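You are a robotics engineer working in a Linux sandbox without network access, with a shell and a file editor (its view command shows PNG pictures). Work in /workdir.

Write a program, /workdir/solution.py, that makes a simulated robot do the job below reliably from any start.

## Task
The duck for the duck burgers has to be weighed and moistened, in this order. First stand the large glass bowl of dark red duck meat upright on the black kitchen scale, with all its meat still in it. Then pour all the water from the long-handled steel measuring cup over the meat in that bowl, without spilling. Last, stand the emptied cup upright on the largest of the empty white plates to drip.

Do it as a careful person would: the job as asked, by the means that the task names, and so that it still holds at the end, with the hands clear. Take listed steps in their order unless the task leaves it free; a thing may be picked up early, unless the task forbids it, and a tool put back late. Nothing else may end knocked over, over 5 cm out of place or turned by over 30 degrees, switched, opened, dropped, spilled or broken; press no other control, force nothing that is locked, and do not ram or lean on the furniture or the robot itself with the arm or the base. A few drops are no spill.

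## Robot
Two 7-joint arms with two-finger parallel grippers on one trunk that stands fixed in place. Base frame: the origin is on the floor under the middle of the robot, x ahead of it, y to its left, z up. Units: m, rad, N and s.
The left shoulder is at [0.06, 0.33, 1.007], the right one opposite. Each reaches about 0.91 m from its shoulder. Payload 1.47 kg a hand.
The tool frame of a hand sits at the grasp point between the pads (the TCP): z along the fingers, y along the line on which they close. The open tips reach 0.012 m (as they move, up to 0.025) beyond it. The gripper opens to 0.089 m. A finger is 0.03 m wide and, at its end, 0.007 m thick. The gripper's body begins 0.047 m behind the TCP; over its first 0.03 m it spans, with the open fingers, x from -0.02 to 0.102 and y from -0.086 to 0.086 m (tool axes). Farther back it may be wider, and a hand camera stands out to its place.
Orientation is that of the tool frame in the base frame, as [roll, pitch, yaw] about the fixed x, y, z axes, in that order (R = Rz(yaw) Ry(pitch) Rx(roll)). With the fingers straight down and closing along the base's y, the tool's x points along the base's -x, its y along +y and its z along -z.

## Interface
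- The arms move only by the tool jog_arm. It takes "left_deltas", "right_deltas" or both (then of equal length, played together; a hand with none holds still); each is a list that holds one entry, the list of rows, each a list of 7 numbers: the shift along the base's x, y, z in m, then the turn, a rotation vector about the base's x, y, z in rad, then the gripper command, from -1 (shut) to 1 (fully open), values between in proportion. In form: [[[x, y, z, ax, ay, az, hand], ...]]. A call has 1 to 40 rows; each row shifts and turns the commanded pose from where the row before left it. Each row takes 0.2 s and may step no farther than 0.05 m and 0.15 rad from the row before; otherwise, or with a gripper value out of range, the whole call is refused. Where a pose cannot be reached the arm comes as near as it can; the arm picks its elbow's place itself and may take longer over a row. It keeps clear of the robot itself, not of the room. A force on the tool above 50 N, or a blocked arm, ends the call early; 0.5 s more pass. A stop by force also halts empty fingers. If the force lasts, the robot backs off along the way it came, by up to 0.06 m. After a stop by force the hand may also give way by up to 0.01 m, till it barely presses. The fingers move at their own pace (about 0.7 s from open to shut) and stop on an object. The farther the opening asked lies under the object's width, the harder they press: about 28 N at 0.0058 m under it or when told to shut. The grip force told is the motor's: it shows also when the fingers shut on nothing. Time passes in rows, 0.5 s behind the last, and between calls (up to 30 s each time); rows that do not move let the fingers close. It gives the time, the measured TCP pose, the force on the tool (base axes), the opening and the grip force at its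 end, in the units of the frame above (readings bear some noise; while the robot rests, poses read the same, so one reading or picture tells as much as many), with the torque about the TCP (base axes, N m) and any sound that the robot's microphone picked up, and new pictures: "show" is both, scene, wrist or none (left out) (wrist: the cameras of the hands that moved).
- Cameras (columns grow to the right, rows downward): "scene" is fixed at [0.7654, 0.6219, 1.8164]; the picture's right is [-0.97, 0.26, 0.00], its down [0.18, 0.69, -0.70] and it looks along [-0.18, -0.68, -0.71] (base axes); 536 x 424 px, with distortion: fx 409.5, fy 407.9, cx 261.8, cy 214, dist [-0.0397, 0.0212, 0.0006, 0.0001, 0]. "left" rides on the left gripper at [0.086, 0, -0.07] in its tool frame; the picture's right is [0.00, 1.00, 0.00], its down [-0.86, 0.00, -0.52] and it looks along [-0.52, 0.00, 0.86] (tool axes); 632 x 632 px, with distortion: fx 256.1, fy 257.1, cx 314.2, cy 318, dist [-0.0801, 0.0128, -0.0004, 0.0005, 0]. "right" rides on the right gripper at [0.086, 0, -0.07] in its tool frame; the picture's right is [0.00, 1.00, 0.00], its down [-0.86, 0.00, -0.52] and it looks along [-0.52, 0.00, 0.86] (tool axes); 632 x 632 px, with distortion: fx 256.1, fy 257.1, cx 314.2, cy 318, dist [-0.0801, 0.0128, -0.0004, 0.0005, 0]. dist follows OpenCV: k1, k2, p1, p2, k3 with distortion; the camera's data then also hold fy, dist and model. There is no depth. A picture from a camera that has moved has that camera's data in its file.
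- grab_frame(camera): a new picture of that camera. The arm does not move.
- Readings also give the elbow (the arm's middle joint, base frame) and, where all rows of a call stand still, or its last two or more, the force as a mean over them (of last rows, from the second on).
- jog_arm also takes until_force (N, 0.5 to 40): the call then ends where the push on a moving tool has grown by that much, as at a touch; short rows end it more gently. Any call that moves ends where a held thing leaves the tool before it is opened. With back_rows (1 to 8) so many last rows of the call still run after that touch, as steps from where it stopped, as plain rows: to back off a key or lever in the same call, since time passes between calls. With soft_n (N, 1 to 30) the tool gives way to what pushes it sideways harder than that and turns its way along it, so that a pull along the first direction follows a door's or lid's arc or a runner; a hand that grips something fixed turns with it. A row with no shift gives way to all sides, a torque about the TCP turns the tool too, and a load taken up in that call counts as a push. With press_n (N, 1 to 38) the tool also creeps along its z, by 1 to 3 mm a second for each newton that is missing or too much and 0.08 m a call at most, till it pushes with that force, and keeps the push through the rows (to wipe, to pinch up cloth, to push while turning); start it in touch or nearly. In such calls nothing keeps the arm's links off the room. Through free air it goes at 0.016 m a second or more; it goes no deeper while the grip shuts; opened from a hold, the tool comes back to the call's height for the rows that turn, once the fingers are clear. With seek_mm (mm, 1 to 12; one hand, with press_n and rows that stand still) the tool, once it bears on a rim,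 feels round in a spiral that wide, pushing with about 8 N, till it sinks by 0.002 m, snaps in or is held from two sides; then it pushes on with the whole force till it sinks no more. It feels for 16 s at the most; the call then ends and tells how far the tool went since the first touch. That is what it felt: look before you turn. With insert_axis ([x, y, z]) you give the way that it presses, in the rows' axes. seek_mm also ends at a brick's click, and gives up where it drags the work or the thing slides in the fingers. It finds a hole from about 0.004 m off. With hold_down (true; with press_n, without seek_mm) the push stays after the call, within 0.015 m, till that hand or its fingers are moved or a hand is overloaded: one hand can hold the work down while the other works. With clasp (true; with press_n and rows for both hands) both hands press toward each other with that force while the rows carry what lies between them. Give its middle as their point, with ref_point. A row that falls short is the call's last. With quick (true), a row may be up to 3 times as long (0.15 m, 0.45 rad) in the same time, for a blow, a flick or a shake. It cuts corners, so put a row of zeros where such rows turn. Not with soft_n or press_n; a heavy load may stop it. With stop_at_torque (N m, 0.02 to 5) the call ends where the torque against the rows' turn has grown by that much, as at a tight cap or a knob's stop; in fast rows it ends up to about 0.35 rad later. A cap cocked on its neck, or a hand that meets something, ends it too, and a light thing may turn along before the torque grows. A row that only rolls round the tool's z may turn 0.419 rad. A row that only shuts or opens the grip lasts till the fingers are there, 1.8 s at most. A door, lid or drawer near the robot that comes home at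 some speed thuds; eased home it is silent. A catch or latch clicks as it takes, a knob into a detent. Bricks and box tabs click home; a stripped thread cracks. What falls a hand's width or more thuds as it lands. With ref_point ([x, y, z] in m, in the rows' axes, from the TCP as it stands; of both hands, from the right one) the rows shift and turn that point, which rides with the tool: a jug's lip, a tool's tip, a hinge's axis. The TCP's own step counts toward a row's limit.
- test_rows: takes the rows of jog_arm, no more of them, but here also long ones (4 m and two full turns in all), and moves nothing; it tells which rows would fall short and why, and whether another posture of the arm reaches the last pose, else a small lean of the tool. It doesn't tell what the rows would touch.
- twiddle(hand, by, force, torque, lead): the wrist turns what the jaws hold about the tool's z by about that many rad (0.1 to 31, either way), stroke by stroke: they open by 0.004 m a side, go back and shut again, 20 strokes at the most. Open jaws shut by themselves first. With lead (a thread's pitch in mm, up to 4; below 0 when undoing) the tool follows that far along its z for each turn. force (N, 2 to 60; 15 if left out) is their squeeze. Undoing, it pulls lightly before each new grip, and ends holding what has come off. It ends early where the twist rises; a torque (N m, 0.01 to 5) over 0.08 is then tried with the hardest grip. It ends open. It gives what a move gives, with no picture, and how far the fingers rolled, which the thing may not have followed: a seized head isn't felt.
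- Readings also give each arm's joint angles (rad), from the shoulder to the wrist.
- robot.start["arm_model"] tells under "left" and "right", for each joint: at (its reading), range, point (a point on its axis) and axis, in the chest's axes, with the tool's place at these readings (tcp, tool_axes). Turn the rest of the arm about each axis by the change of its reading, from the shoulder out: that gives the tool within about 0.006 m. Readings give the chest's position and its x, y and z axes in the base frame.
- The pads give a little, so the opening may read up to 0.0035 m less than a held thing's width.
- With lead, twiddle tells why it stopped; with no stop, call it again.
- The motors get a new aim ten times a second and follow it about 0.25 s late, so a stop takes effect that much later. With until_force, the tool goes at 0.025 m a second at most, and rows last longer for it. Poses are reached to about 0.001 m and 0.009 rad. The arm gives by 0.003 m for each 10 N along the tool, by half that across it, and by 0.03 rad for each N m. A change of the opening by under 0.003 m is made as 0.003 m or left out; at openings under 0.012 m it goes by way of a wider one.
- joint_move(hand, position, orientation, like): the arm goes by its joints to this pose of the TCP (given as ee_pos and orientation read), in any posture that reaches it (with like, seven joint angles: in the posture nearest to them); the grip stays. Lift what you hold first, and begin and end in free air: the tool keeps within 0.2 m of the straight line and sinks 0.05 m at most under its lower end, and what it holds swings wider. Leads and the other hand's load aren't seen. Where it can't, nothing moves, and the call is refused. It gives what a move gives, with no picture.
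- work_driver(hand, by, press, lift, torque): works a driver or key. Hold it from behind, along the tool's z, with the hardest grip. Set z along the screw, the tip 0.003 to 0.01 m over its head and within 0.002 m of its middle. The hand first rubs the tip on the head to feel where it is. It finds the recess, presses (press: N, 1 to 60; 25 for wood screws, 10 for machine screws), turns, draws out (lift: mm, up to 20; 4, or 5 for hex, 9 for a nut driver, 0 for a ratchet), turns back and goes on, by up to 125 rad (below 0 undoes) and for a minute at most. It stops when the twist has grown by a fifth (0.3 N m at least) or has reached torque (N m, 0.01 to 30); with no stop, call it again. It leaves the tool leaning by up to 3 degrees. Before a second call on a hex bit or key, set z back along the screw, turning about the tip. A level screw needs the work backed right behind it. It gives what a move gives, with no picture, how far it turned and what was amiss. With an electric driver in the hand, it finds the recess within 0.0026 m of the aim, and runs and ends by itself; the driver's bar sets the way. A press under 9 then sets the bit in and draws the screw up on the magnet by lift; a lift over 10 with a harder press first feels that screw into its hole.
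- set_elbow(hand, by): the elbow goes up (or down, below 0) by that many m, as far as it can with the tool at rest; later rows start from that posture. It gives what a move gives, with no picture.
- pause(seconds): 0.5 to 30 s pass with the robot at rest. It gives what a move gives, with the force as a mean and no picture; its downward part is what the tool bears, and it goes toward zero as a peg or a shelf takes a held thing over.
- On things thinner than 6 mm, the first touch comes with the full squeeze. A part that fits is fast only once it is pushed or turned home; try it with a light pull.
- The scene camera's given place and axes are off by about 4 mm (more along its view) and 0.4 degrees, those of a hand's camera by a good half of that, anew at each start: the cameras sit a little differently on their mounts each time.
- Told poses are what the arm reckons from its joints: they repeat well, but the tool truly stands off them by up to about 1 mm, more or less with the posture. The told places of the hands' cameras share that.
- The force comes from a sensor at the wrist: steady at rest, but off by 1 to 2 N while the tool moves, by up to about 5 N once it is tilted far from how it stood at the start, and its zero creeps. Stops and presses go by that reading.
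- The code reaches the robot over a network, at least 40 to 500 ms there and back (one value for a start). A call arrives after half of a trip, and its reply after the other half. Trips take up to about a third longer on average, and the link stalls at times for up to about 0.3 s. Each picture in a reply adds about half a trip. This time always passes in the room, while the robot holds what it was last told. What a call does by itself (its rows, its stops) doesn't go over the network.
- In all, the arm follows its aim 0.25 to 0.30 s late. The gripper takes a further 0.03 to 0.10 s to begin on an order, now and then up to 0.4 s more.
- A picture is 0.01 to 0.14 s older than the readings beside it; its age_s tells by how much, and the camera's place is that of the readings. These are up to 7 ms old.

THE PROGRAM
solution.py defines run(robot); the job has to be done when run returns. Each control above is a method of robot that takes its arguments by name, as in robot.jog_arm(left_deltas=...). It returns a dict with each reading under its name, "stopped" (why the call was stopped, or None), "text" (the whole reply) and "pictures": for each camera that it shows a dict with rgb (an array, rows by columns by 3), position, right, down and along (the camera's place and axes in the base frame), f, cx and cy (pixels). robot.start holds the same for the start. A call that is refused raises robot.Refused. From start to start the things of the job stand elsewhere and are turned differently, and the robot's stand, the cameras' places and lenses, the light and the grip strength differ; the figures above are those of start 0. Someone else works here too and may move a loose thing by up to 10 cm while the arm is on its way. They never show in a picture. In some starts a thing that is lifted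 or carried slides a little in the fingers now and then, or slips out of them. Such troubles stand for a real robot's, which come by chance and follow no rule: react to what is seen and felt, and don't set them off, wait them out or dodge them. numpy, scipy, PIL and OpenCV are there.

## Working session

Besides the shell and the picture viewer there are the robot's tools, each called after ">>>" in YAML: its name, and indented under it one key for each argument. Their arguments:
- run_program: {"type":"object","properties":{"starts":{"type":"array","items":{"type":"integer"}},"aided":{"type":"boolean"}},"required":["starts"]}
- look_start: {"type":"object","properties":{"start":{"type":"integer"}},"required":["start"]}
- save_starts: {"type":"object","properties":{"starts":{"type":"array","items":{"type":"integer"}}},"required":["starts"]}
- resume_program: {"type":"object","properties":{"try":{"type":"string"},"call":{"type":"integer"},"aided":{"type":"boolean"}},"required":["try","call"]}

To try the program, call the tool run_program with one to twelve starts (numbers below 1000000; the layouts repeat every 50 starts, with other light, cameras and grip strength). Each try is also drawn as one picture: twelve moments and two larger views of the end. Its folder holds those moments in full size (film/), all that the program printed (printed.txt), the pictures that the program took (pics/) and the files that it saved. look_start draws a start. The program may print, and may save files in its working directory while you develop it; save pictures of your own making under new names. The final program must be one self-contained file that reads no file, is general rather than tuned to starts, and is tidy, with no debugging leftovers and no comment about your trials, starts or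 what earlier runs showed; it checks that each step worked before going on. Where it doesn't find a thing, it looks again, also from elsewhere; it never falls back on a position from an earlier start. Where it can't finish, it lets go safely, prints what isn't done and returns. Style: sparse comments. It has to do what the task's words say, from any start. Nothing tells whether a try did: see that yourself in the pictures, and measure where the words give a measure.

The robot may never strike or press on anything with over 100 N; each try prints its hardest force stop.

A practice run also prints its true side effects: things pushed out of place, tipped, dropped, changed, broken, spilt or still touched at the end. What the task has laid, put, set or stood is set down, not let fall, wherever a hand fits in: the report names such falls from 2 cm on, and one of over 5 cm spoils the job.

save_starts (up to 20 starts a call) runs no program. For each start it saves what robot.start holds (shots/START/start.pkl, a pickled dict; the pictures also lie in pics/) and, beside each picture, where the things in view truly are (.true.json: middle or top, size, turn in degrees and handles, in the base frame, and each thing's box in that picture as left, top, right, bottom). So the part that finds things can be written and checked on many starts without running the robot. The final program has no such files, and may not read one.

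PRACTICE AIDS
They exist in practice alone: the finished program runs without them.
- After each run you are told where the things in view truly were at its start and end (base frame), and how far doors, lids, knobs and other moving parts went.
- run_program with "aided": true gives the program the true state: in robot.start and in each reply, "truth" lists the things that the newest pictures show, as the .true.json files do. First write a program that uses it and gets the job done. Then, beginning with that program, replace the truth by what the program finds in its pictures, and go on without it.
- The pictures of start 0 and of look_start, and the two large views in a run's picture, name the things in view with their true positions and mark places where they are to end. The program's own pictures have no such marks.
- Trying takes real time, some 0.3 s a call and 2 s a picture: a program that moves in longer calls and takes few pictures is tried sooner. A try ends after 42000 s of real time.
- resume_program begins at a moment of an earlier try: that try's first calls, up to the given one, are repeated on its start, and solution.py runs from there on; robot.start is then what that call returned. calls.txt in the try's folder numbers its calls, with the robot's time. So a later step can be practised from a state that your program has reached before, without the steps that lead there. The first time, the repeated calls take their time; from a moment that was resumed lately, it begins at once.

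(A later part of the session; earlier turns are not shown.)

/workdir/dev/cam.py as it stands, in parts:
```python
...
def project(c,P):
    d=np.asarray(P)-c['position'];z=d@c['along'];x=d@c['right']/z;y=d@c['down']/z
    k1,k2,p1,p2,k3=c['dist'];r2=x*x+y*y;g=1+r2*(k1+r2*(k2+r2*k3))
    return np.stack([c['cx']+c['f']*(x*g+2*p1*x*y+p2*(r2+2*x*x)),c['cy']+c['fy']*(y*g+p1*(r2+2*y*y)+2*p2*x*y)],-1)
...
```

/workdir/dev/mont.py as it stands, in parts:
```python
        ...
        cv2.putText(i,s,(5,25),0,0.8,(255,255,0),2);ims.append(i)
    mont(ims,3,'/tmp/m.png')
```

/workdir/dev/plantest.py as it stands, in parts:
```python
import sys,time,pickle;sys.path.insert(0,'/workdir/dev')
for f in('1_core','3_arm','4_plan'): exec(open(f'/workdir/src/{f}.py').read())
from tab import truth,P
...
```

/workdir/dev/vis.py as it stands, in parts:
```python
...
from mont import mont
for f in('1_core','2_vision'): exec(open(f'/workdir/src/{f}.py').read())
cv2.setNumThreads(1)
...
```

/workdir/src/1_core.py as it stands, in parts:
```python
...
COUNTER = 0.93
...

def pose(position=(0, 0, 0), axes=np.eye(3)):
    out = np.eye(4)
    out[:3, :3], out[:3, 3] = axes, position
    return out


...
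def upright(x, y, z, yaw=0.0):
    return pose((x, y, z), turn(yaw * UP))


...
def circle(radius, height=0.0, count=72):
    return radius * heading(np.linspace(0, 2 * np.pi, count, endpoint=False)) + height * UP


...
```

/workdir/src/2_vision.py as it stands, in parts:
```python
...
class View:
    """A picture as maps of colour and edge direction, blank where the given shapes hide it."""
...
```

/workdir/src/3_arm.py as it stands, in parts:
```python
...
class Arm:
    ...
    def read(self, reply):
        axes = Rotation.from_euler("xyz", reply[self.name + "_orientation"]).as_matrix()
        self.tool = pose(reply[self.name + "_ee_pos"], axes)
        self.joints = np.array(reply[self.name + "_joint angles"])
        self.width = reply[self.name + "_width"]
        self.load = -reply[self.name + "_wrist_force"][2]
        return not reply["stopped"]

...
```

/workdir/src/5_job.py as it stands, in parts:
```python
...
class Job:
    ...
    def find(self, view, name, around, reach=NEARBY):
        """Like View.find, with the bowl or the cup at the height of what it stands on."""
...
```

>>> run_program:
  starts: [200,211,236,244,305,319,324,347,402,412,433,440]

```text
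start 200: the program ran to its end; ended at 258 s after 147 calls; force stops 0; side effects: none; picture: runs/031_start200/film.png
truly, at the start (base frame, m): large glass bowl middle [0.92, -0.269, 0.968], turned 90.0 degrees; kitchen scale pan top [0.617, 0.215, 0.948], turned 90.0 degrees; measuring cup middle [0.545, 0.024, 0.956], turned 83.0 degrees; side plate top [0.805, -0.01, 0.936], turned 70.0 degrees; tomato ketchup bottle flip lid middle [0.565, 0.39, 1.13], turned to -0.0 degrees (shut 0.0, open 150.0); tomato ketchup bottle middle [0.565, 0.39, 1.028], turned 90.0 degrees; kitchen scale middle [0.635, 0.215, 0.939], turned 90.0 degrees; half burger wrapper middle [0.686, -0.729, 0.947], its own corners [[0.684, -0.713, 0.934], [0.694, -0.717, 0.936], [0.699, -0.761, 0.93], [0.692, -0.763, 0.93]], 39% lying open
truly, at the end (base frame, m): large glass bowl middle [0.621, 0.219, 0.986], turned 141.0 degrees; kitchen scale pan top [0.617, 0.215, 0.948], turned 90.0 degrees; measuring cup middle [0.83, -0.041, 0.962], turned -60.0 degrees; side plate top [0.805, -0.01, 0.936], turned 70.0 degrees; duck meat piece middle [0.599, 0.193, 0.991]; tomato ketchup bottle flip lid middle [0.565, 0.39, 1.13], turned to -0.0 degrees (shut 0.0, open 150.0); duck meat piece middle [0.644, 0.245, 0.989]; duck meat piece middle [0.62, 0.219, 0.966]; kitchen scale middle [0.635, 0.215, 0.939], turned 90.0 degrees; tomato ketchup bottle middle [0.565, 0.39, 1.028], turned 90.0 degrees; kitchen scale tare button middle [0.721, 0.27, 0.949], slid to -0.0 (shut 0.0, open 0.002); mild mustard bottle middle [0.56, 0.49, 1.022], turned 90.0 degrees; pepper mill middle [0.56, 0.67, 1.02], turned 90.0 degrees; salt shaker middle [0.56, 0.59, 0.974], turned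 90.0 degrees; bun heel middle [0.83, 0.255, 0.938]; side plate middle [0.805, -0.01, 0.94], turned 70.0 degrees
truly, parts that move: tomato ketchup bottle flip lid turns from 0 (shut) to 150 (open) degrees: -0 at the start, -0 to -0 on the way, -0 at the end; scoop thumb lever turns from 0 (shut) to 12 (open) degrees: -0 at the start, -0 to -0 on the way, -0 at the end; kitchen scale tare button slides from 0 (shut) to 2 (open) mm: -0 at the start, -0 to -0 on the way, -0 at the end
The bowl is on the scale, the water is poured and the cup is on the plate.

start 211: the program ran to its end; ended at 253 s after 137 calls; force stops 0; side effects: none; picture: runs/031_start211/film.png
truly, at the start (base frame, m): large glass bowl middle [0.921, -0.201, 0.968], turned -1.0 degrees; kitchen scale pan top [0.617, 0.265, 0.948], turned 90.0 degrees; measuring cup middle [0.668, 0.024, 0.956], turned 112.0 degrees; side plate top [0.85, 0.11, 0.936], turned 90.0 degrees; tomato ketchup bottle flip lid middle [0.565, 0.44, 1.13], turned to -0.0 degrees (shut 0.0, open 150.0); tomato ketchup bottle middle [0.565, 0.44, 1.028], turned 90.0 degrees; kitchen scale middle [0.635, 0.265, 0.939], turned 90.0 degrees; half burger wrapper middle [0.686, -0.679, 0.947], its own corners [[0.684, -0.664, 0.934], [0.694, -0.667, 0.936], [0.698, -0.711, 0.93], [0.692, -0.713, 0.93]], 39% lying open; beef burger half middle [0.689, -0.704, 0.948]; beef burger half middle [0.69, -0.738, 0.948]
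truly, at the end (base frame, m): large glass bowl middle [0.621, 0.268, 0.986], turned 6.0 degrees; kitchen scale pan top [0.617, 0.265, 0.948], turned 90.0 degrees; measuring cup middle [0.876, 0.077, 0.962], turned -56.0 degrees; side plate top [0.85, 0.11, 0.936], turned 90.0 degrees; tomato ketchup bottle flip lid middle [0.565, 0.44, 1.13], turned to -0.0 degrees (shut 0.0, open 150.0); tomato ketchup bottle middle [0.565, 0.44, 1.028], turned 90.0 degrees; duck meat piece middle [0.62, 0.302, 0.991]; duck meat piece middle [0.624, 0.234, 0.989]; duck meat piece middle [0.623, 0.269, 0.966]; kitchen scale middle [0.635, 0.265, 0.939], turned 90.0 degrees; mild mustard bottle middle [0.56, 0.54, 1.022], turned 90.0 degrees; kitchen scale tare button middle [0.721, 0.32, 0.949], slid to -0.0 (shut 0.0, open 0.002); bun heel middle [0.83, 0.304, 0.938]; salt shaker middle [0.56, 0.64, 0.974], turned 90.0 degrees
truly, parts that move: tomato ketchup bottle flip lid turns from 0 (shut) to 150 (open) degrees: -0 at the start, -0 to -0 on the way, -0 at the end; scoop thumb lever turns from 0 (shut) to 12 (open) degrees: -0 at the start, -0 to -0 on the way, -0 at the end; kitchen scale tare button slides from 0 (shut) to 2 (open) mm: -0 at the start, -0 to -0 on the way, -0 at the end
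The bowl is on the scale, the water is poured and the cup is on the plate.

start 236: the program ran to its end; ended at 304 s after 154 calls; force stops 0; side effects: none; picture: runs/031_start236/film.png
truly, at the start (base frame, m): large glass bowl middle [0.92, -0.219, 0.968], turned 90.0 degrees; kitchen scale pan top [0.617, 0.265, 0.948], turned 90.0 degrees; measuring cup middle [0.647, -0.068, 0.956], turned -6.0 degrees; side plate top [0.85, 0.11, 0.936], turned 90.0 degrees; half burger wrapper middle [0.686, -0.679, 0.947], its own corners [[0.684, -0.664, 0.934], [0.694, -0.667, 0.936], [0.698, -0.711, 0.93], [0.692, -0.713, 0.93]], 39% lying open; beef burger half middle [0.689, -0.704, 0.948]; tomato ketchup bottle flip lid middle [0.565, 0.44, 1.13], turned to -0.0 degrees (shut 0.0, open 150.0); beef burger half middle [0.69, -0.738, 0.948]
truly, at the end (base frame, m): large glass bowl middle [0.619, 0.268, 0.986], turned 128.0 degrees; kitchen scale pan top [0.617, 0.265, 0.948], turned 90.0 degrees; measuring cup middle [0.877, 0.076, 0.962], turned -55.0 degrees; side plate top [0.85, 0.11, 0.936], turned 90.0 degrees; tomato ketchup bottle flip lid middle [0.565, 0.44, 1.13], turned to -0.0 degrees (shut 0.0, open 150.0); duck meat piece middle [0.591, 0.248, 0.991]; tomato ketchup bottle middle [0.565, 0.44, 1.028], turned 90.0 degrees; duck meat piece middle [0.647, 0.288, 0.989]; duck meat piece middle [0.618, 0.269, 0.966]; kitchen scale middle [0.635, 0.265, 0.939], turned 90.0 degrees; kitchen scale tare button middle [0.721, 0.32, 0.949], slid to -0.0 (shut 0.0, open 0.002); mild mustard bottle middle [0.56, 0.54, 1.022], turned 90.0 degrees; bun heel middle [0.83, 0.304, 0.938]; salt shaker middle [0.56, 0.64, 0.974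], turned 90.0 degrees
truly, parts that move: tomato ketchup bottle flip lid turns from 0 (shut) to 150 (open) degrees: -0 at the start, -0 to -0 on the way, -0 at the end; scoop thumb lever turns from 0 (shut) to 12 (open) degrees: -0 at the start, -0 to -0 on the way, -0 at the end; kitchen scale tare button slides from 0 (shut) to 2 (open) mm: -0 at the start, -0 to -0 on the way, -0 at the end
The bowl is on the scale, the water is poured and the cup is on the plate.

start 244: the program ran to its end; ended at 281 s after 143 calls; force stops 0; side effects: none; picture: runs/031_start244/film.png
truly, at the start (base frame, m): large glass bowl middle [0.933, -0.164, 0.968], turned 98.0 degrees; kitchen scale pan top [0.617, 0.265, 0.948], turned 90.0 degrees; measuring cup middle [0.631, -0.01, 0.956], turned -129.0 degrees; side plate top [0.85, 0.11, 0.936], turned 90.0 degrees
truly, at the end (base frame, m): large glass bowl middle [0.62, 0.271, 0.986], turned 137.0 degrees; kitchen scale pan top [0.617, 0.265, 0.948], turned 90.0 degrees; measuring cup middle [0.874, 0.072, 0.962], turned -56.0 degrees; side plate top [0.85, 0.11, 0.936], turned 90.0 degrees; tomato ketchup bottle flip lid middle [0.565, 0.44, 1.13], turned to -0.0 degrees (shut 0.0, open 150.0); duck meat piece middle [0.596, 0.246, 0.991]; tomato ketchup bottle middle [0.565, 0.44, 1.028], turned 90.0 degrees; duck meat piece middle [0.644, 0.295, 0.989]; duck meat piece middle [0.619, 0.271, 0.966]; kitchen scale middle [0.635, 0.265, 0.939], turned 90.0 degrees; kitchen scale tare button middle [0.721, 0.32, 0.949], slid to -0.0 (shut 0.0, open 0.002); mild mustard bottle middle [0.56, 0.54, 1.022], turned 90.0 degrees; bun heel middle [0.83, 0.304, 0.938]
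truly, parts that move: tomato ketchup bottle flip lid turns from 0 (shut) to 150 (open) degrees: -0 at the start, -0 to -0 on the way, -0 at the end; scoop thumb lever turns from 0 (shut) to 12 (open) degrees: -0 at the start, -0 to -0 on the way, -0 at the end; kitchen scale tare button slides from 0 (shut) to 2 (open) mm: -0 at the start, -0 to -0 on the way, -0 at the end
Note: the cup slipped out of the fingers.
The bowl is on the scale, the water is poured and the cup is on the plate.

start 305: the program ran to its end; ended at 221 s after 126 calls; force stops 0; side effects: none; picture: runs/031_start305/film.png
truly, at the start (base frame, m): large glass bowl middle [0.77, -0.219, 0.968], turned 90.0 degrees; kitchen scale pan top [0.467, 0.265, 0.948], turned 90.0 degrees; measuring cup middle [0.431, -0.036, 0.956], turned -104.0 degrees; side plate top [0.7, 0.11, 0.936], turned 90.0 degrees; tomato ketchup bottle flip lid middle [0.415, 0.44, 1.13], turned to -0.0 degrees (shut 0.0, open 150.0); kitchen scale middle [0.485, 0.265, 0.939], turned 90.0 degrees; tomato ketchup bottle middle [0.415, 0.44, 1.028], turned 90.0 degrees; kitchen scale tare button middle [0.571, 0.32, 0.949], slid to -0.0 (shut 0.0, open 0.002); half burger wrapper middle [0.536, -0.679, 0.947], its own corners [[0.534, -0.664, 0.934], [0.544, -0.667, 0.936], [0.548, -0.711, 0.93], [0.542, -0.713, 0.93]], 39% lying open
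truly, at the end (base frame, m): large glass bowl middle [0.47, 0.263, 0.986], turned 166.0 degrees; kitchen scale pan top [0.467, 0.265, 0.948], turned 90.0 degrees; measuring cup middle [0.729, 0.077, 0.962], turned -54.0 degrees; side plate top [0.7, 0.11, 0.936], turned 90.0 degrees; tomato ketchup bottle flip lid middle [0.415, 0.44, 1.13], turned to -0.0 degrees (shut 0.0, open 150.0); duck meat piece middle [0.464, 0.229, 0.991]; duck meat piece middle [0.48, 0.296, 0.989]; duck meat piece middle [0.47, 0.262, 0.966]; kitchen scale middle [0.485, 0.265, 0.939], turned 90.0 degrees; tomato ketchup bottle middle [0.415, 0.44, 1.028], turned 90.0 degrees; mild mustard bottle middle [0.41, 0.54, 1.022], turned 90.0 degrees; kitchen scale tare button middle [0.571, 0.32, 0.949], slid to -0.0 (shut 0.0, open 0.002); salt shaker middle [0.41, 0.64, 0.974], turned 90.0 degrees; pepper mill middle [0.41, 0.72, 1.02], turned 90.0 degrees; bun heel middle [0.68, 0.304, 0.938]; side plate middle [0.7, 0.11, 0.94], turned 90.0 degrees
truly, parts that move: tomato ketchup bottle flip lid turns from 0 (shut) to 150 (open) degrees: -0 at the start, -0 to -0 on the way, -0 at the end; kitchen scale tare button slides from 0 (shut) to 2 (open) mm: -0 at the start, -0 to -0 on the way, -0 at the end; scoop thumb lever turns from 0 (shut) to 12 (open) degrees: -0 at the start, -0 to -0 on the way, -0 at the end
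The bowl is on the scale, the water is poured and the cup is on the plate.

start 319: the program ran to its end; ended at 232 s after 135 calls; force stops 0; side effects: none; picture: runs/031_start319/film.png
truly, at the start (base frame, m): large glass bowl middle [0.92, -0.319, 0.968], turned 90.0 degrees; kitchen scale pan top [0.617, 0.165, 0.948], turned 90.0 degrees; measuring cup middle [0.683, -0.032, 0.956], turned -99.0 degrees; side plate top [0.85, 0.01, 0.936], turned 90.0 degrees; tomato ketchup bottle flip lid middle [0.565, 0.34, 1.13], turned to -0.0 degrees (shut 0.0, open 150.0); tomato ketchup bottle middle [0.565, 0.34, 1.028], turned 90.0 degrees
truly, at the end (base frame, m): large glass bowl middle [0.62, 0.167, 0.986], turned 145.0 degrees; kitchen scale pan top [0.617, 0.165, 0.948], turned 90.0 degrees; measuring cup middle [0.874, -0.025, 0.962], turned -61.0 degrees; side plate top [0.85, 0.01, 0.936], turned 90.0 degrees; duck meat piece middle [0.6, 0.14, 0.991]; tomato ketchup bottle flip lid middle [0.565, 0.34, 1.13], turned to -0.0 degrees (shut 0.0, open 150.0); duck meat piece middle [0.641, 0.195, 0.989]; duck meat piece middle [0.619, 0.168, 0.966]; kitchen scale middle [0.635, 0.165, 0.939], turned 90.0 degrees; tomato ketchup bottle middle [0.565, 0.34, 1.028], turned 90.0 degrees; kitchen scale tare button middle [0.721, 0.22, 0.949], slid to -0.0 (shut 0.0, open 0.002); mild mustard bottle middle [0.56, 0.44, 1.022], turned 90.0 degrees; pepper mill middle [0.56, 0.62, 1.02], turned 90.0 degrees; salt shaker middle [0.56, 0.54, 0.974], turned 90.0 degrees; bun heel middle [0.83, 0.205, 0.938]; side plate middle [0.85, 0.01, 0.94], turned 90.0 degrees
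truly, parts that move: tomato ketchup bottle flip lid turns from 0 (shut) to 150 (open) degrees: -0 at the start, -0 to -0 on the way, -0 at the end; scoop thumb lever turns from 0 (shut) to 12 (open) degrees: -0 at the start, -0 to -0 on the way, -0 at the end; kitchen scale tare button slides from 0 (shut) to 2 (open) mm: -0 at the start, -0 to -0 on the way, -0 at the end
The bowl is on the scale, the water is poured and the cup is on the plate.

start 324: the program ran to its end; ended at 254 s after 149 calls; force stops 0; side effects: none; picture: runs/031_start324/film.png
truly, at the start (base frame, m): large glass bowl middle [0.92, -0.269, 0.968], turned 90.0 degrees; kitchen scale pan top [0.617, 0.215, 0.948], turned 90.0 degrees; measuring cup middle [0.607, -0.063, 0.956], turned 52.0 degrees; side plate top [0.834, -0.052, 0.936], turned -81.0 degrees; tomato ketchup bottle flip lid middle [0.565, 0.39, 1.13], turned to -0.0 degrees (shut 0.0, open 150.0)
truly, at the end (base frame, m): large glass bowl middle [0.623, 0.219, 0.986], turned 126.0 degrees; kitchen scale pan top [0.617, 0.215, 0.948], turned 90.0 degrees; measuring cup middle [0.855, -0.09, 0.962], turned -67.0 degrees; side plate top [0.834, -0.052, 0.936], turned -81.0 degrees; duck meat piece middle [0.594, 0.2, 0.991]; tomato ketchup bottle flip lid middle [0.565, 0.39, 1.13], turned to -0.0 degrees (shut 0.0, open 150.0); duck meat piece middle [0.652, 0.238, 0.989]; duck meat piece middle [0.622, 0.22, 0.966]; kitchen scale middle [0.635, 0.215, 0.939], turned 90.0 degrees; tomato ketchup bottle middle [0.565, 0.39, 1.028], turned 90.0 degrees; kitchen scale tare button middle [0.721, 0.27, 0.949], slid to -0.0 (shut 0.0, open 0.002); mild mustard bottle middle [0.56,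 0.49, 1.022], turned 90.0 degrees; pepper mill middle [0.56, 0.67, 1.02], turned 90.0 degrees; salt shaker middle [0.56, 0.59, 0.974], turned 90.0 degrees; bun heel middle [0.83, 0.254, 0.938]
truly, parts that move: tomato ketchup bottle flip lid turns from 0 (shut) to 150 (open) degrees: -0 at the start, -0 to -0 on the way, -0 at the end; scoop thumb lever turns from 0 (shut) to 12 (open) degrees: -0 at the start, -0 to -0 on the way, -0 at the end; kitchen scale tare button slides from 0 (shut) to 2 (open) mm: -0 at the start, -0 to -0 on the way, -0 at the end
The bowl is on the scale, the water is poured and the cup is on the plate.

start 347: the program ran to its end; ended at 281 s after 141 calls; force stops 0; side effects: none; picture: runs/031_start347/film.png
truly, at the start (base frame, m): large glass bowl middle [0.77, -0.219, 0.968], turned 90.0 degrees; kitchen scale pan top [0.467, 0.265, 0.948], turned 90.0 degrees; measuring cup middle [0.445, -0.002, 0.956], turned 123.0 degrees; side plate top [0.7, 0.11, 0.936], turned 90.0 degrees; glass herb bowl middle [0.485, -0.2, 0.958], turned 90.0 degrees; tomato ketchup bottle flip lid middle [0.415, 0.44, 1.13], turned to -0.0 degrees (shut 0.0, open 150.0); duck fat piece middle [0.592, -0.213, 0.967]; small glass bowl middle [0.618, -0.22, 0.956], turned 90.0 degrees; duck fat piece middle [0.617, -0.218, 0.947]; duck fat piece middle [0.644, -0.226, 0.962]; scoop thumb lever middle [0.594, -0.318, 0.949], turned to -0.0 degrees (shut 0.0, open 12.0); tomato ketchup bottle middle [0.415, 0.44, 1.028], turned 90.0 degrees; kitchen scale middle [0.485, 0.265, 0.939], turned 90.0 degrees; portion scoop middle [0.629, -0.344, 0.942], turned 97.0 degrees
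truly, at the end (base frame, m): large glass bowl middle [0.47, 0.263, 0.986], turned 169.0 degrees; kitchen scale pan top [0.467, 0.265, 0.948], turned 90.0 degrees; measuring cup middle [0.729, 0.075, 0.962], turned -54.0 degrees; side plate top [0.7, 0.11, 0.936], turned 90.0 degrees; tomato ketchup bottle flip lid middle [0.415, 0.44, 1.13], turned to -0.0 degrees (shut 0.0, open 150.0); duck meat piece middle [0.464, 0.23, 0.991]; duck meat piece middle [0.479, 0.296, 0.989]; duck meat piece middle [0.469, 0.263, 0.966]; kitchen scale middle [0.485, 0.265, 0.939], turned 90.0 degrees; tomato ketchup bottle middle [0.415, 0.44, 1.028], turned 90.0 degrees; mild mustard bottle middle [0.41, 0.54, 1.022], turned 90.0 degrees; kitchen scale tare button middle [0.571, 0.32, 0.949], slid to -0.0 (shut 0.0, open 0.002); salt shaker middle [0.41, 0.64, 0.974], turned 90.0 degrees; pepper mill middle [0.41, 0.72, 1.02], turned 90.0 degrees; bun heel middle [0.68, 0.304, 0.938]; side plate middle [0.7, 0.11, 0.94], turned 90.0 degrees
truly, parts that move: tomato ketchup bottle flip lid turns from 0 (shut) to 150 (open) degrees: -0 at the start, -0 to -0 on the way, -0 at the end; scoop thumb lever turns from 0 (shut) to 12 (open) degrees: -0 at the start, -0 to -0 on the way, -0 at the end; kitchen scale tare button slides from 0 (shut) to 2 (open) mm: -0 at the start, -0 to -0 on the way, -0 at the end
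The bowl is on the scale, the water is poured and the cup is on the plate.

start 402: the program ran to its end; ended at 273 s after 153 calls; force stops 0; side effects: none; picture: runs/031_start402/film.png
truly, at the start (base frame, m): large glass bowl middle [0.781, -0.168, 0.968], turned -177.0 degrees; kitchen scale pan top [0.467, 0.265, 0.948], turned 90.0 degrees; measuring cup middle [0.458, 0.033, 0.956], turned 53.0 degrees; side plate top [0.659, 0.033, 0.936], turned -179.0 degrees; half burger wrapper middle [0.536, -0.679, 0.947], its own corners [[0.534, -0.663, 0.934], [0.544, -0.667, 0.936], [0.549, -0.711, 0.93], [0.542, -0.713, 0.93]], 39% lying open; beef burger half middle [0.539, -0.703, 0.948]; beef burger half middle [0.54, -0.738, 0.948]; half burger wrapper middle [0.542, -0.764, 0.946], its own corners [[0.541, -0.782, 0.93], [0.536, -0.778, 0.93], [0.533, -0.728, 0.93], [0.537, -0.728, 0.93]], 41% lying open; tomato ketchup bottle flip lid middle [0.415, 0.44, 1.13], turned to -0.0 degrees (shut 0.0, open 150.0); processor start key middle [0.726, -0.599, 1.044], slid to -0.0 (shut 0.0, open 0.002); processor pulse key middle [0.744, -0.629, 1.044], slid to -0.0 (shut 0.0, open 0.002); kitchen scale middle [0.485, 0.265, 0.939], turned 90.0 degrees; processor stop key middle [0.762, -0.659, 1.044], slid to -0.0 (shut 0.0, open 0.002); tomato ketchup bottle middle [0.415, 0.44, 1.028], turned 90.0 degrees; portion scoop middle [0.629, -0.344, 0.942], turned 97.0 degrees; scoop thumb lever middle [0.594, -0.318, 0.949], turned to -0.0 degrees (shut 0.0, open 12.0)
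truly, at the end (base frame, m): large glass bowl middle [0.461, 0.263, 0.986], turned -158.0 degrees; kitchen scale pan top [0.467, 0.265, 0.948], turned 90.0 degrees; measuring cup middle [0.685, 0.001, 0.962], turned -57.0 degrees; side plate top [0.659, 0.033, 0.936], turned -179.0 degrees; tomato ketchup bottle flip lid middle [0.415, 0.44, 1.13], turned to -0.0 degrees (shut 0.0, open 150.0); duck meat piece middle [0.473, 0.231, 0.991]; duck meat piece middle [0.45, 0.296, 0.989]; duck meat piece middle [0.46, 0.263, 0.966]; kitchen scale middle [0.485, 0.265, 0.939], turned 90.0 degrees; tomato ketchup bottle middle [0.415, 0.44, 1.028], turned 90.0 degrees; mild mustard bottle middle [0.41, 0.54, 1.022], turned 90.0 degrees; kitchen scale tare button middle [0.571, 0.32, 0.949], slid to -0.0 (shut 0.0, open 0.002); salt shaker middle [0.41, 0.64, 0.974], turned 90.0 degrees; pepper mill middle [0.41, 0.72, 1.02], turned 90.0 degrees; bun heel middle [0.68, 0.304, 0.938]; side plate middle [0.659, 0.033, 0.94], turned -179.0 degrees
truly, parts that move: tomato ketchup bottle flip lid turns from 0 (shut) to 150 (open) degrees: -0 at the start, -0 to -0 on the way, -0 at the end; processor start key slides from 0 (shut) to 2 (open) mm: -0 at the start, -0 to -0 on the way, -0 at the end; processor pulse key slides from 0 (shut) to 2 (open) mm: -0 at the start, -0 to -0 on the way, -0 at the end; processor stop key slides from 0 (shut) to 2 (open) mm: -0 at the start, -0 to -0 on the way, -0 at the end; scoop thumb lever turns from 0 (shut) to 12 (open) degrees: -0 at the start, -0 to -0 on the way, -0 at the end; kitchen scale tare button slides from 0 (shut) to 2 (open) mm: -0 at the start, -0 to -0 on the way, -0 at the end
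The bowl is on the scale, the water is poured and the cup is on the plate.

start 412: the program ran to its end; ended at 241 s after 136 calls; force stops 0; side effects: none; picture: runs/031_start412/film.png
truly, at the start (base frame, m): large glass bowl middle [0.92, -0.269, 0.968], turned 90.0 degrees; kitchen scale pan top [0.617, 0.215, 0.948], turned 90.0 degrees; measuring cup middle [0.636, -0.03, 0.956], turned 93.0 degrees; side plate top [0.85, 0.06, 0.936], turned 90.0 degrees; tomato ketchup bottle flip lid middle [0.565, 0.39, 1.13], turned to -0.0 degrees (shut 0.0, open 150.0)
truly, at the end (base frame, m): large glass bowl middle [0.617, 0.215, 0.986], turned 143.0 degrees; kitchen scale pan top [0.617, 0.215, 0.948], turned 90.0 degrees; measuring cup middle [0.875, 0.024, 0.962], turned -62.0 degrees; side plate top [0.85, 0.06, 0.936], turned 90.0 degrees; duck meat piece middle [0.596, 0.188, 0.991]; tomato ketchup bottle flip lid middle [0.565, 0.39, 1.13], turned to -0.0 degrees (shut 0.0, open 150.0); duck meat piece middle [0.639, 0.242, 0.989]; duck meat piece middle [0.616, 0.216, 0.966]; kitchen scale middle [0.635, 0.215, 0.939], turned 90.0 degrees; tomato ketchup bottle middle [0.565, 0.39, 1.028], turned 90.0 degrees; kitchen scale tare button middle [0.721, 0.27, 0.949], slid to -0.0 (shut 0.0, open 0.002); mild mustard bottle middle [0.56, 0.49, 1.022], turned 90.0 degrees; pepper mill middle [0.56, 0.67, 1.02], turned 90.0 degrees; salt shaker middle [0.56, 0.59, 0.974], turned 90.0 degrees; bun heel middle [0.83, 0.255, 0.938]; side plate middle [0.85, 0.06, 0.94], turned 90.0 degrees
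truly, parts that move: tomato ketchup bottle flip lid turns from 0 (shut) to 150 (open) degrees: -0 at the start, -0 to -0 on the way, -0 at the end; scoop thumb lever turns from 0 (shut) to 12 (open) degrees: -0 at the start, -0 to -0 on the way, -0 at the end; kitchen scale tare button slides from 0 (shut) to 2 (open) mm: -0 at the start, -0 to -0 on the way, -0 at the end
The bowl is on the scale, the water is poured and the cup is on the plate.

start 433: the program ran to its end; ended at 323 s after 167 calls; force stops 0; side effects: none; picture: runs/031_start433/film.png
truly, at the start (base frame, m): large glass bowl middle [0.92, -0.169, 0.968], turned 90.0 degrees; kitchen scale pan top [0.617, 0.315, 0.948], turned 90.0 degrees; measuring cup middle [0.572, 0.018, 0.956], turned -138.0 degrees; side plate top [0.784, 0.071, 0.936], turned 99.0 degrees
truly, at the end (base frame, m): large glass bowl middle [0.622, 0.324, 0.986], turned 120.0 degrees; kitchen scale pan top [0.617, 0.315, 0.948], turned 90.0 degrees; measuring cup middle [0.812, 0.041, 0.962], turned -56.0 degrees; side plate top [0.784, 0.071, 0.936], turned 99.0 degrees; duck meat piece middle [0.592, 0.308, 0.991]; tomato ketchup bottle flip lid middle [0.565, 0.49, 1.13], turned to -0.0 degrees (shut 0.0, open 150.0); duck meat piece middle [0.653, 0.34, 0.989]; duck meat piece middle [0.621, 0.324, 0.966]; kitchen scale middle [0.635, 0.315, 0.939], turned 90.0 degrees; tomato ketchup bottle middle [0.565, 0.49, 1.028], turned 90.0 degrees; kitchen scale tare button middle [0.721, 0.37, 0.949], slid to -0.0 (shut 0.0, open 0.002); mild mustard bottle middle [0.56, 0.59, 1.022], turned 90.0 degrees; side plate middle [0.784, 0.071, 0.94], turned 99.0 degrees; bun heel middle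 [0.83, 0.355, 0.938]; salt shaker middle [0.56, 0.69, 0.974], turned 90.0 degrees
truly, parts that move: tomato ketchup bottle flip lid turns from 0 (shut) to 150 (open) degrees: -0 at the start, -0 to -0 on the way, -0 at the end; scoop thumb lever turns from 0 (shut) to 12 (open) degrees: -0 at the start, -0 to -0 on the way, -0 at the end; kitchen scale tare button slides from 0 (shut) to 2 (open) mm: -0 at the start, -0 to -0 on the way, -0 at the end
The bowl is on the scale, the water is poured and the cup is on the plate.

start 440: the program ran to its end; ended at 307 s after 156 calls; force stops 0; side effects: none; picture: runs/031_start440/film.png
truly, at the start (base frame, m): large glass bowl middle [0.92, -0.269, 0.968], turned 90.0 degrees; kitchen scale pan top [0.617, 0.215, 0.948], turned 90.0 degrees; measuring cup middle [0.601, 0.065, 0.956], turned -3.0 degrees; side plate top [0.808, -0.032, 0.936], turned 94.0 degrees; tomato ketchup bottle flip lid middle [0.565, 0.39, 1.13], turned to -0.0 degrees (shut 0.0, open 150.0); tomato ketchup bottle middle [0.565, 0.39, 1.028], turned 90.0 degrees; kitchen scale middle [0.635, 0.215, 0.939], turned 90.0 degrees
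truly, at the end (base frame, m): large glass bowl middle [0.617, 0.218, 0.986], turned 126.0 degrees; kitchen scale pan top [0.617, 0.215, 0.948], turned 90.0 degrees; measuring cup middle [0.828, -0.07, 0.962], turned -67.0 degrees; side plate top [0.808, -0.032, 0.936], turned 94.0 degrees; duck meat piece middle [0.589, 0.199, 0.991]; tomato ketchup bottle flip lid middle [0.565, 0.39, 1.13], turned to -0.0 degrees (shut 0.0, open 150.0); duck meat piece middle [0.646, 0.237, 0.989]; duck meat piece middle [0.616, 0.219, 0.966]; kitchen scale middle [0.635, 0.215, 0.939], turned 90.0 degrees; tomato ketchup bottle middle [0.565, 0.39, 1.028], turned 90.0 degrees; kitchen scale tare button middle [0.721, 0.27, 0.949], slid to -0.0 (shut 0.0, open 0.002); mild mustard bottle middle [0.56, 0.49, 1.022], turned 90.0 degrees; pepper mill middle [0.56, 0.67, 1.02], turned 90.0 degrees; salt shaker middle [0.56, 0.59, 0.974], turned 90.0 degrees; bun heel middle [0.83, 0.254, 0.938]; side plate middle [0.808, -0.032, 0.94], turned 94.0 degrees
truly, parts that move: tomato ketchup bottle flip lid turns from 0 (shut) to 150 (open) degrees: -0 at the start, -0 to -0 on the way, -0 at the end; scoop thumb lever turns from 0 (shut) to 12 (open) degrees: -0 at the start, -0 to -0 on the way, -0 at the end; kitchen scale tare button slides from 0 (shut) to 2 (open) mm: -0 at the start, -0 to -0 on the way, -0 at the end
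The bowl is on the scale, the water is poured and the cup is on the plate.
```

View /workdir/runs/031_start244/film.png

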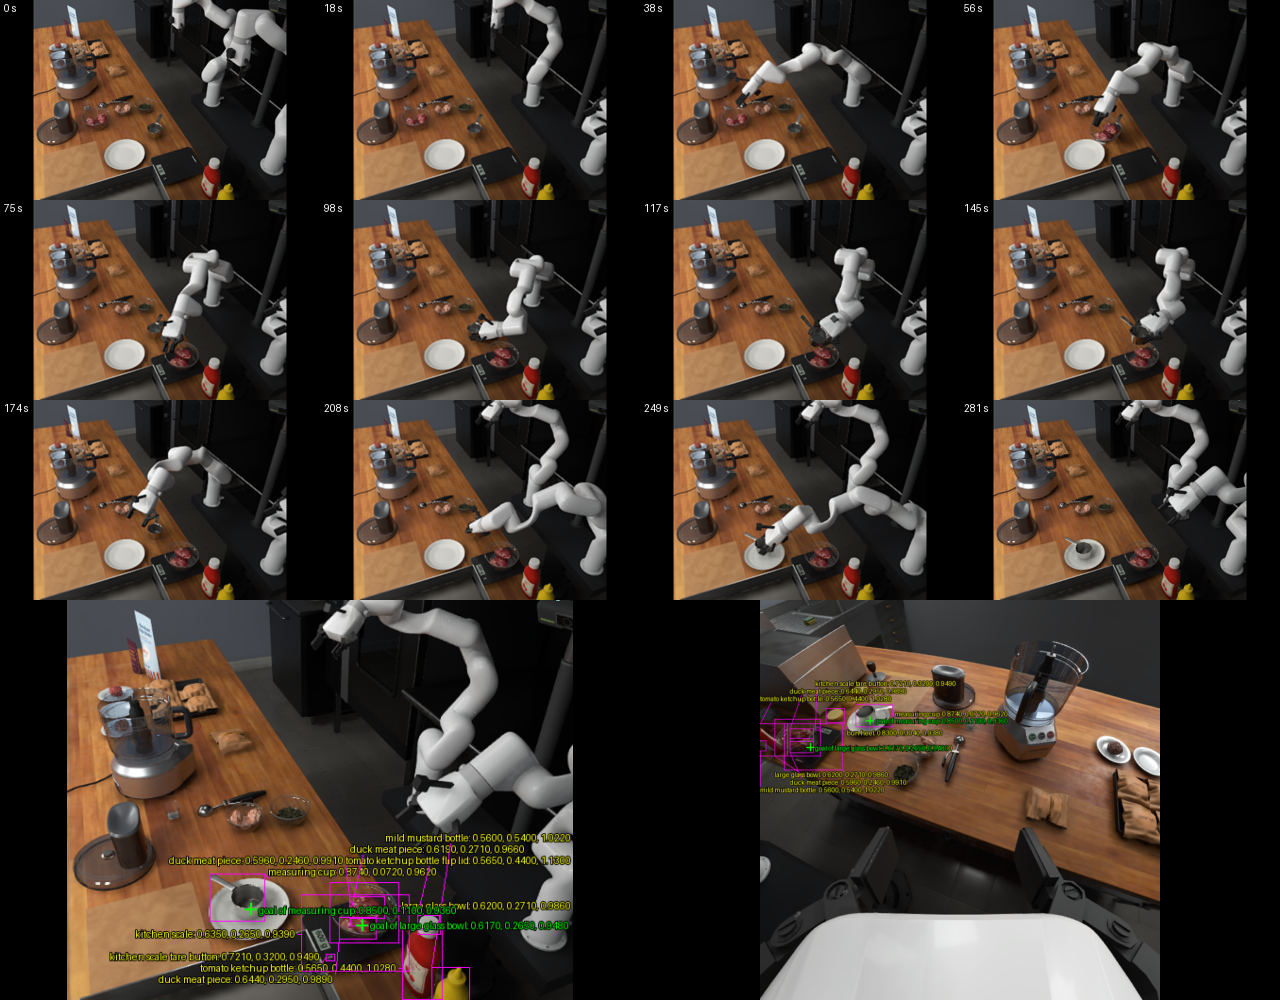

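```bash
cd /workdir && cp solution.py old/solution_031.py && ls runs/031_start244 runs/031_start244/pics | head -20; sed -n 88,125p runs/031_start244/calls.txt | cut -c1-220; ls runs/031_start244/pics/*.png | tr '\n' ' ' | sed 's#runs/031_start244/pics/##g'
```

```text
runs/031_start244:
calls.txt
film
film.png
pics
printed.txt
solution.py

runs/031_start244/pics:
000_left.json
000_left.png
000_right.json
000_right.png
000_scene.json
000_scene.png
013_right.json
013_right.png
016_right.json
016_right.png
018_right.json
88 186.1 s jog_arm
89 187.2 s joint_move
90 187.6 s test_rows
91 192.2 s jog_arm
92 193.6 s joint_move
93 195.9 s jog_arm
94 196.2 s grab_frame
95 198.4 s jog_arm
96 198.8 s grab_frame
97 199.6 s test_rows
98 204.0 s jog_arm
99 204.3 s grab_frame
100 206.2 s jog_arm
101 208.2 s jog_arm
102 208.4 s grab_frame
103 210.2 s jog_arm
104 212.0 s pause
105 214.9 s jog_arm
106 219.0 s jog_arm
107 219.4 s grab_frame
108 222.3 s jog_arm
109 222.6 s grab_frame
110 226.8 s jog_arm
111 227.2 s grab_frame
112 229.5 s jog_arm
113 229.8 s grab_frame
114 230.6 s test_rows
115 235.1 s jog_arm
116 235.4 s grab_frame
117 237.3 s jog_arm
118 239.2 s jog_arm
119 239.5 s grab_frame
120 241.3 s jog_arm
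121 242.7 s jog_arm
122 243.0 s grab_frame
123 243.7 s grab_frame
124 244.3 s grab_frame
125 248.8 s jog_arm
000_left.png 000_right.png 000_scene.png 013_right.png 016_right.png 018_right.png 021_right.png 025_right.png 028_right.png 033_right.png 034_right.png 035_left.png 039_right.png 040_right.png 041_left.png 051_right.png 053_right.png 054_right.png 057_right.png 059_right.png 063_right.png 066_right.png 067_right.png 068_left.png 073_right.png 075_right.png 076_right.png 078_left.png 080_right.png 083_right.png 085_right.png 089_right.png 092_right.png 107_right.png 109_right.png 119_left.png 122_left.png 125_left.png 129_left.png 134_left.png 137_left.png 139_left.png 141_left.png 145_left.png 148_left.png 151_left.png 152_left.png 153_right.png 156_left.png 157_left.png 165_left.png 166_left.png 172_left.png 173_left.png 
```

```bash
cd /workdir && cat runs/031_start244/pics/016_right.json | head -c 600; echo; cat > dev/check.py <<'EOF'
import sys,glob,json,numpy as np,cv2
for f in('1_core','2_vision'): exec(open(f'/workdir/src/{f}.py').read())
def load(f):
    j=json.load(open(f[:-3]+'json'));j['rgb']=cv2.imread(f)[...,::-1];return j
def inspections(d):
    out=[]
    for f in sorted(glob.glob(d+'/pics/*_[lr]*.png')):
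        j=json.load(open(f[:-3]+'json'));p=np.array(j['position']);a=np.array(j['along'])
        if 1.212<p[2]<1.245 and abs(np.degrees(np.arccos(-a[2]))-19)<2 and abs(j['right'][2])<.03: out.append(f)
    return out
def crop(files,name,level):
    for f in files:
        j=load(f);v=View(j);p=np.array(j['position']);a=np.array(j['along']);c=p+a*(level-p[2])/a[2]
        pl=v.find(name,upright(*c[:2],level),.07)
        if pl is None: continue
        r={'cup':.05,'bowl':.085}[name];px=v.project(circle(r,.04)+pl[:3,3]);m=px.mean(0);s=np.ptp(px,axis=0).max()
        return cv2.resize(cv2.getRectSubPix(np.ascontiguousarray(j['rgb']),(int(s),int(s)),tuple(map(float,m))),(200,200),interpolation=cv2.INTER_CUBIC)
    return np.zeros((200,200,3),np.uint8)
rows=[]
for d in sys.argv[1:]:
    fs=inspections(d)
    row=np.hstack([crop(fs,'cup',COUNTER),crop(fs[::-1],'cup',COUNTER+.006),crop(fs[1:],'bowl',COUNTER+.018),crop(fs[::-1],'bowl',COUNTER+.018)])
    row=np.ascontiguousarray((255*(row/255.)**.7).astype(np.uint8));cv2.putText(row,d.split('start')[-1],(4,18),0,.6,(255,255,0),2);rows.append(row)
if len(rows)%2: rows.append(0*rows[0])
cv2.imwrite('/tmp/m.png',np.vstack([np.hstack(rows[i:i+2]) for i in range(0,len(rows),2)])[...,::-1])
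EOF
python3 dev/check.py runs/031_*
```

```text
{"position": [0.8281, -0.1774, 1.2212], "right": [0.1949, -0.9808, 0.0006], "down": [-0.9274, -0.1844, -0.3256], "along": [0.3194, 0.0629, -0.9455], "f": 256.1, "cx": 314.2, "cy": 318.0, "fy": 257.1, "dist": [-0.0801, 0.0128, -0.0004, 0.0005, 0], "model": "radial", "age_s": 0.055}
```

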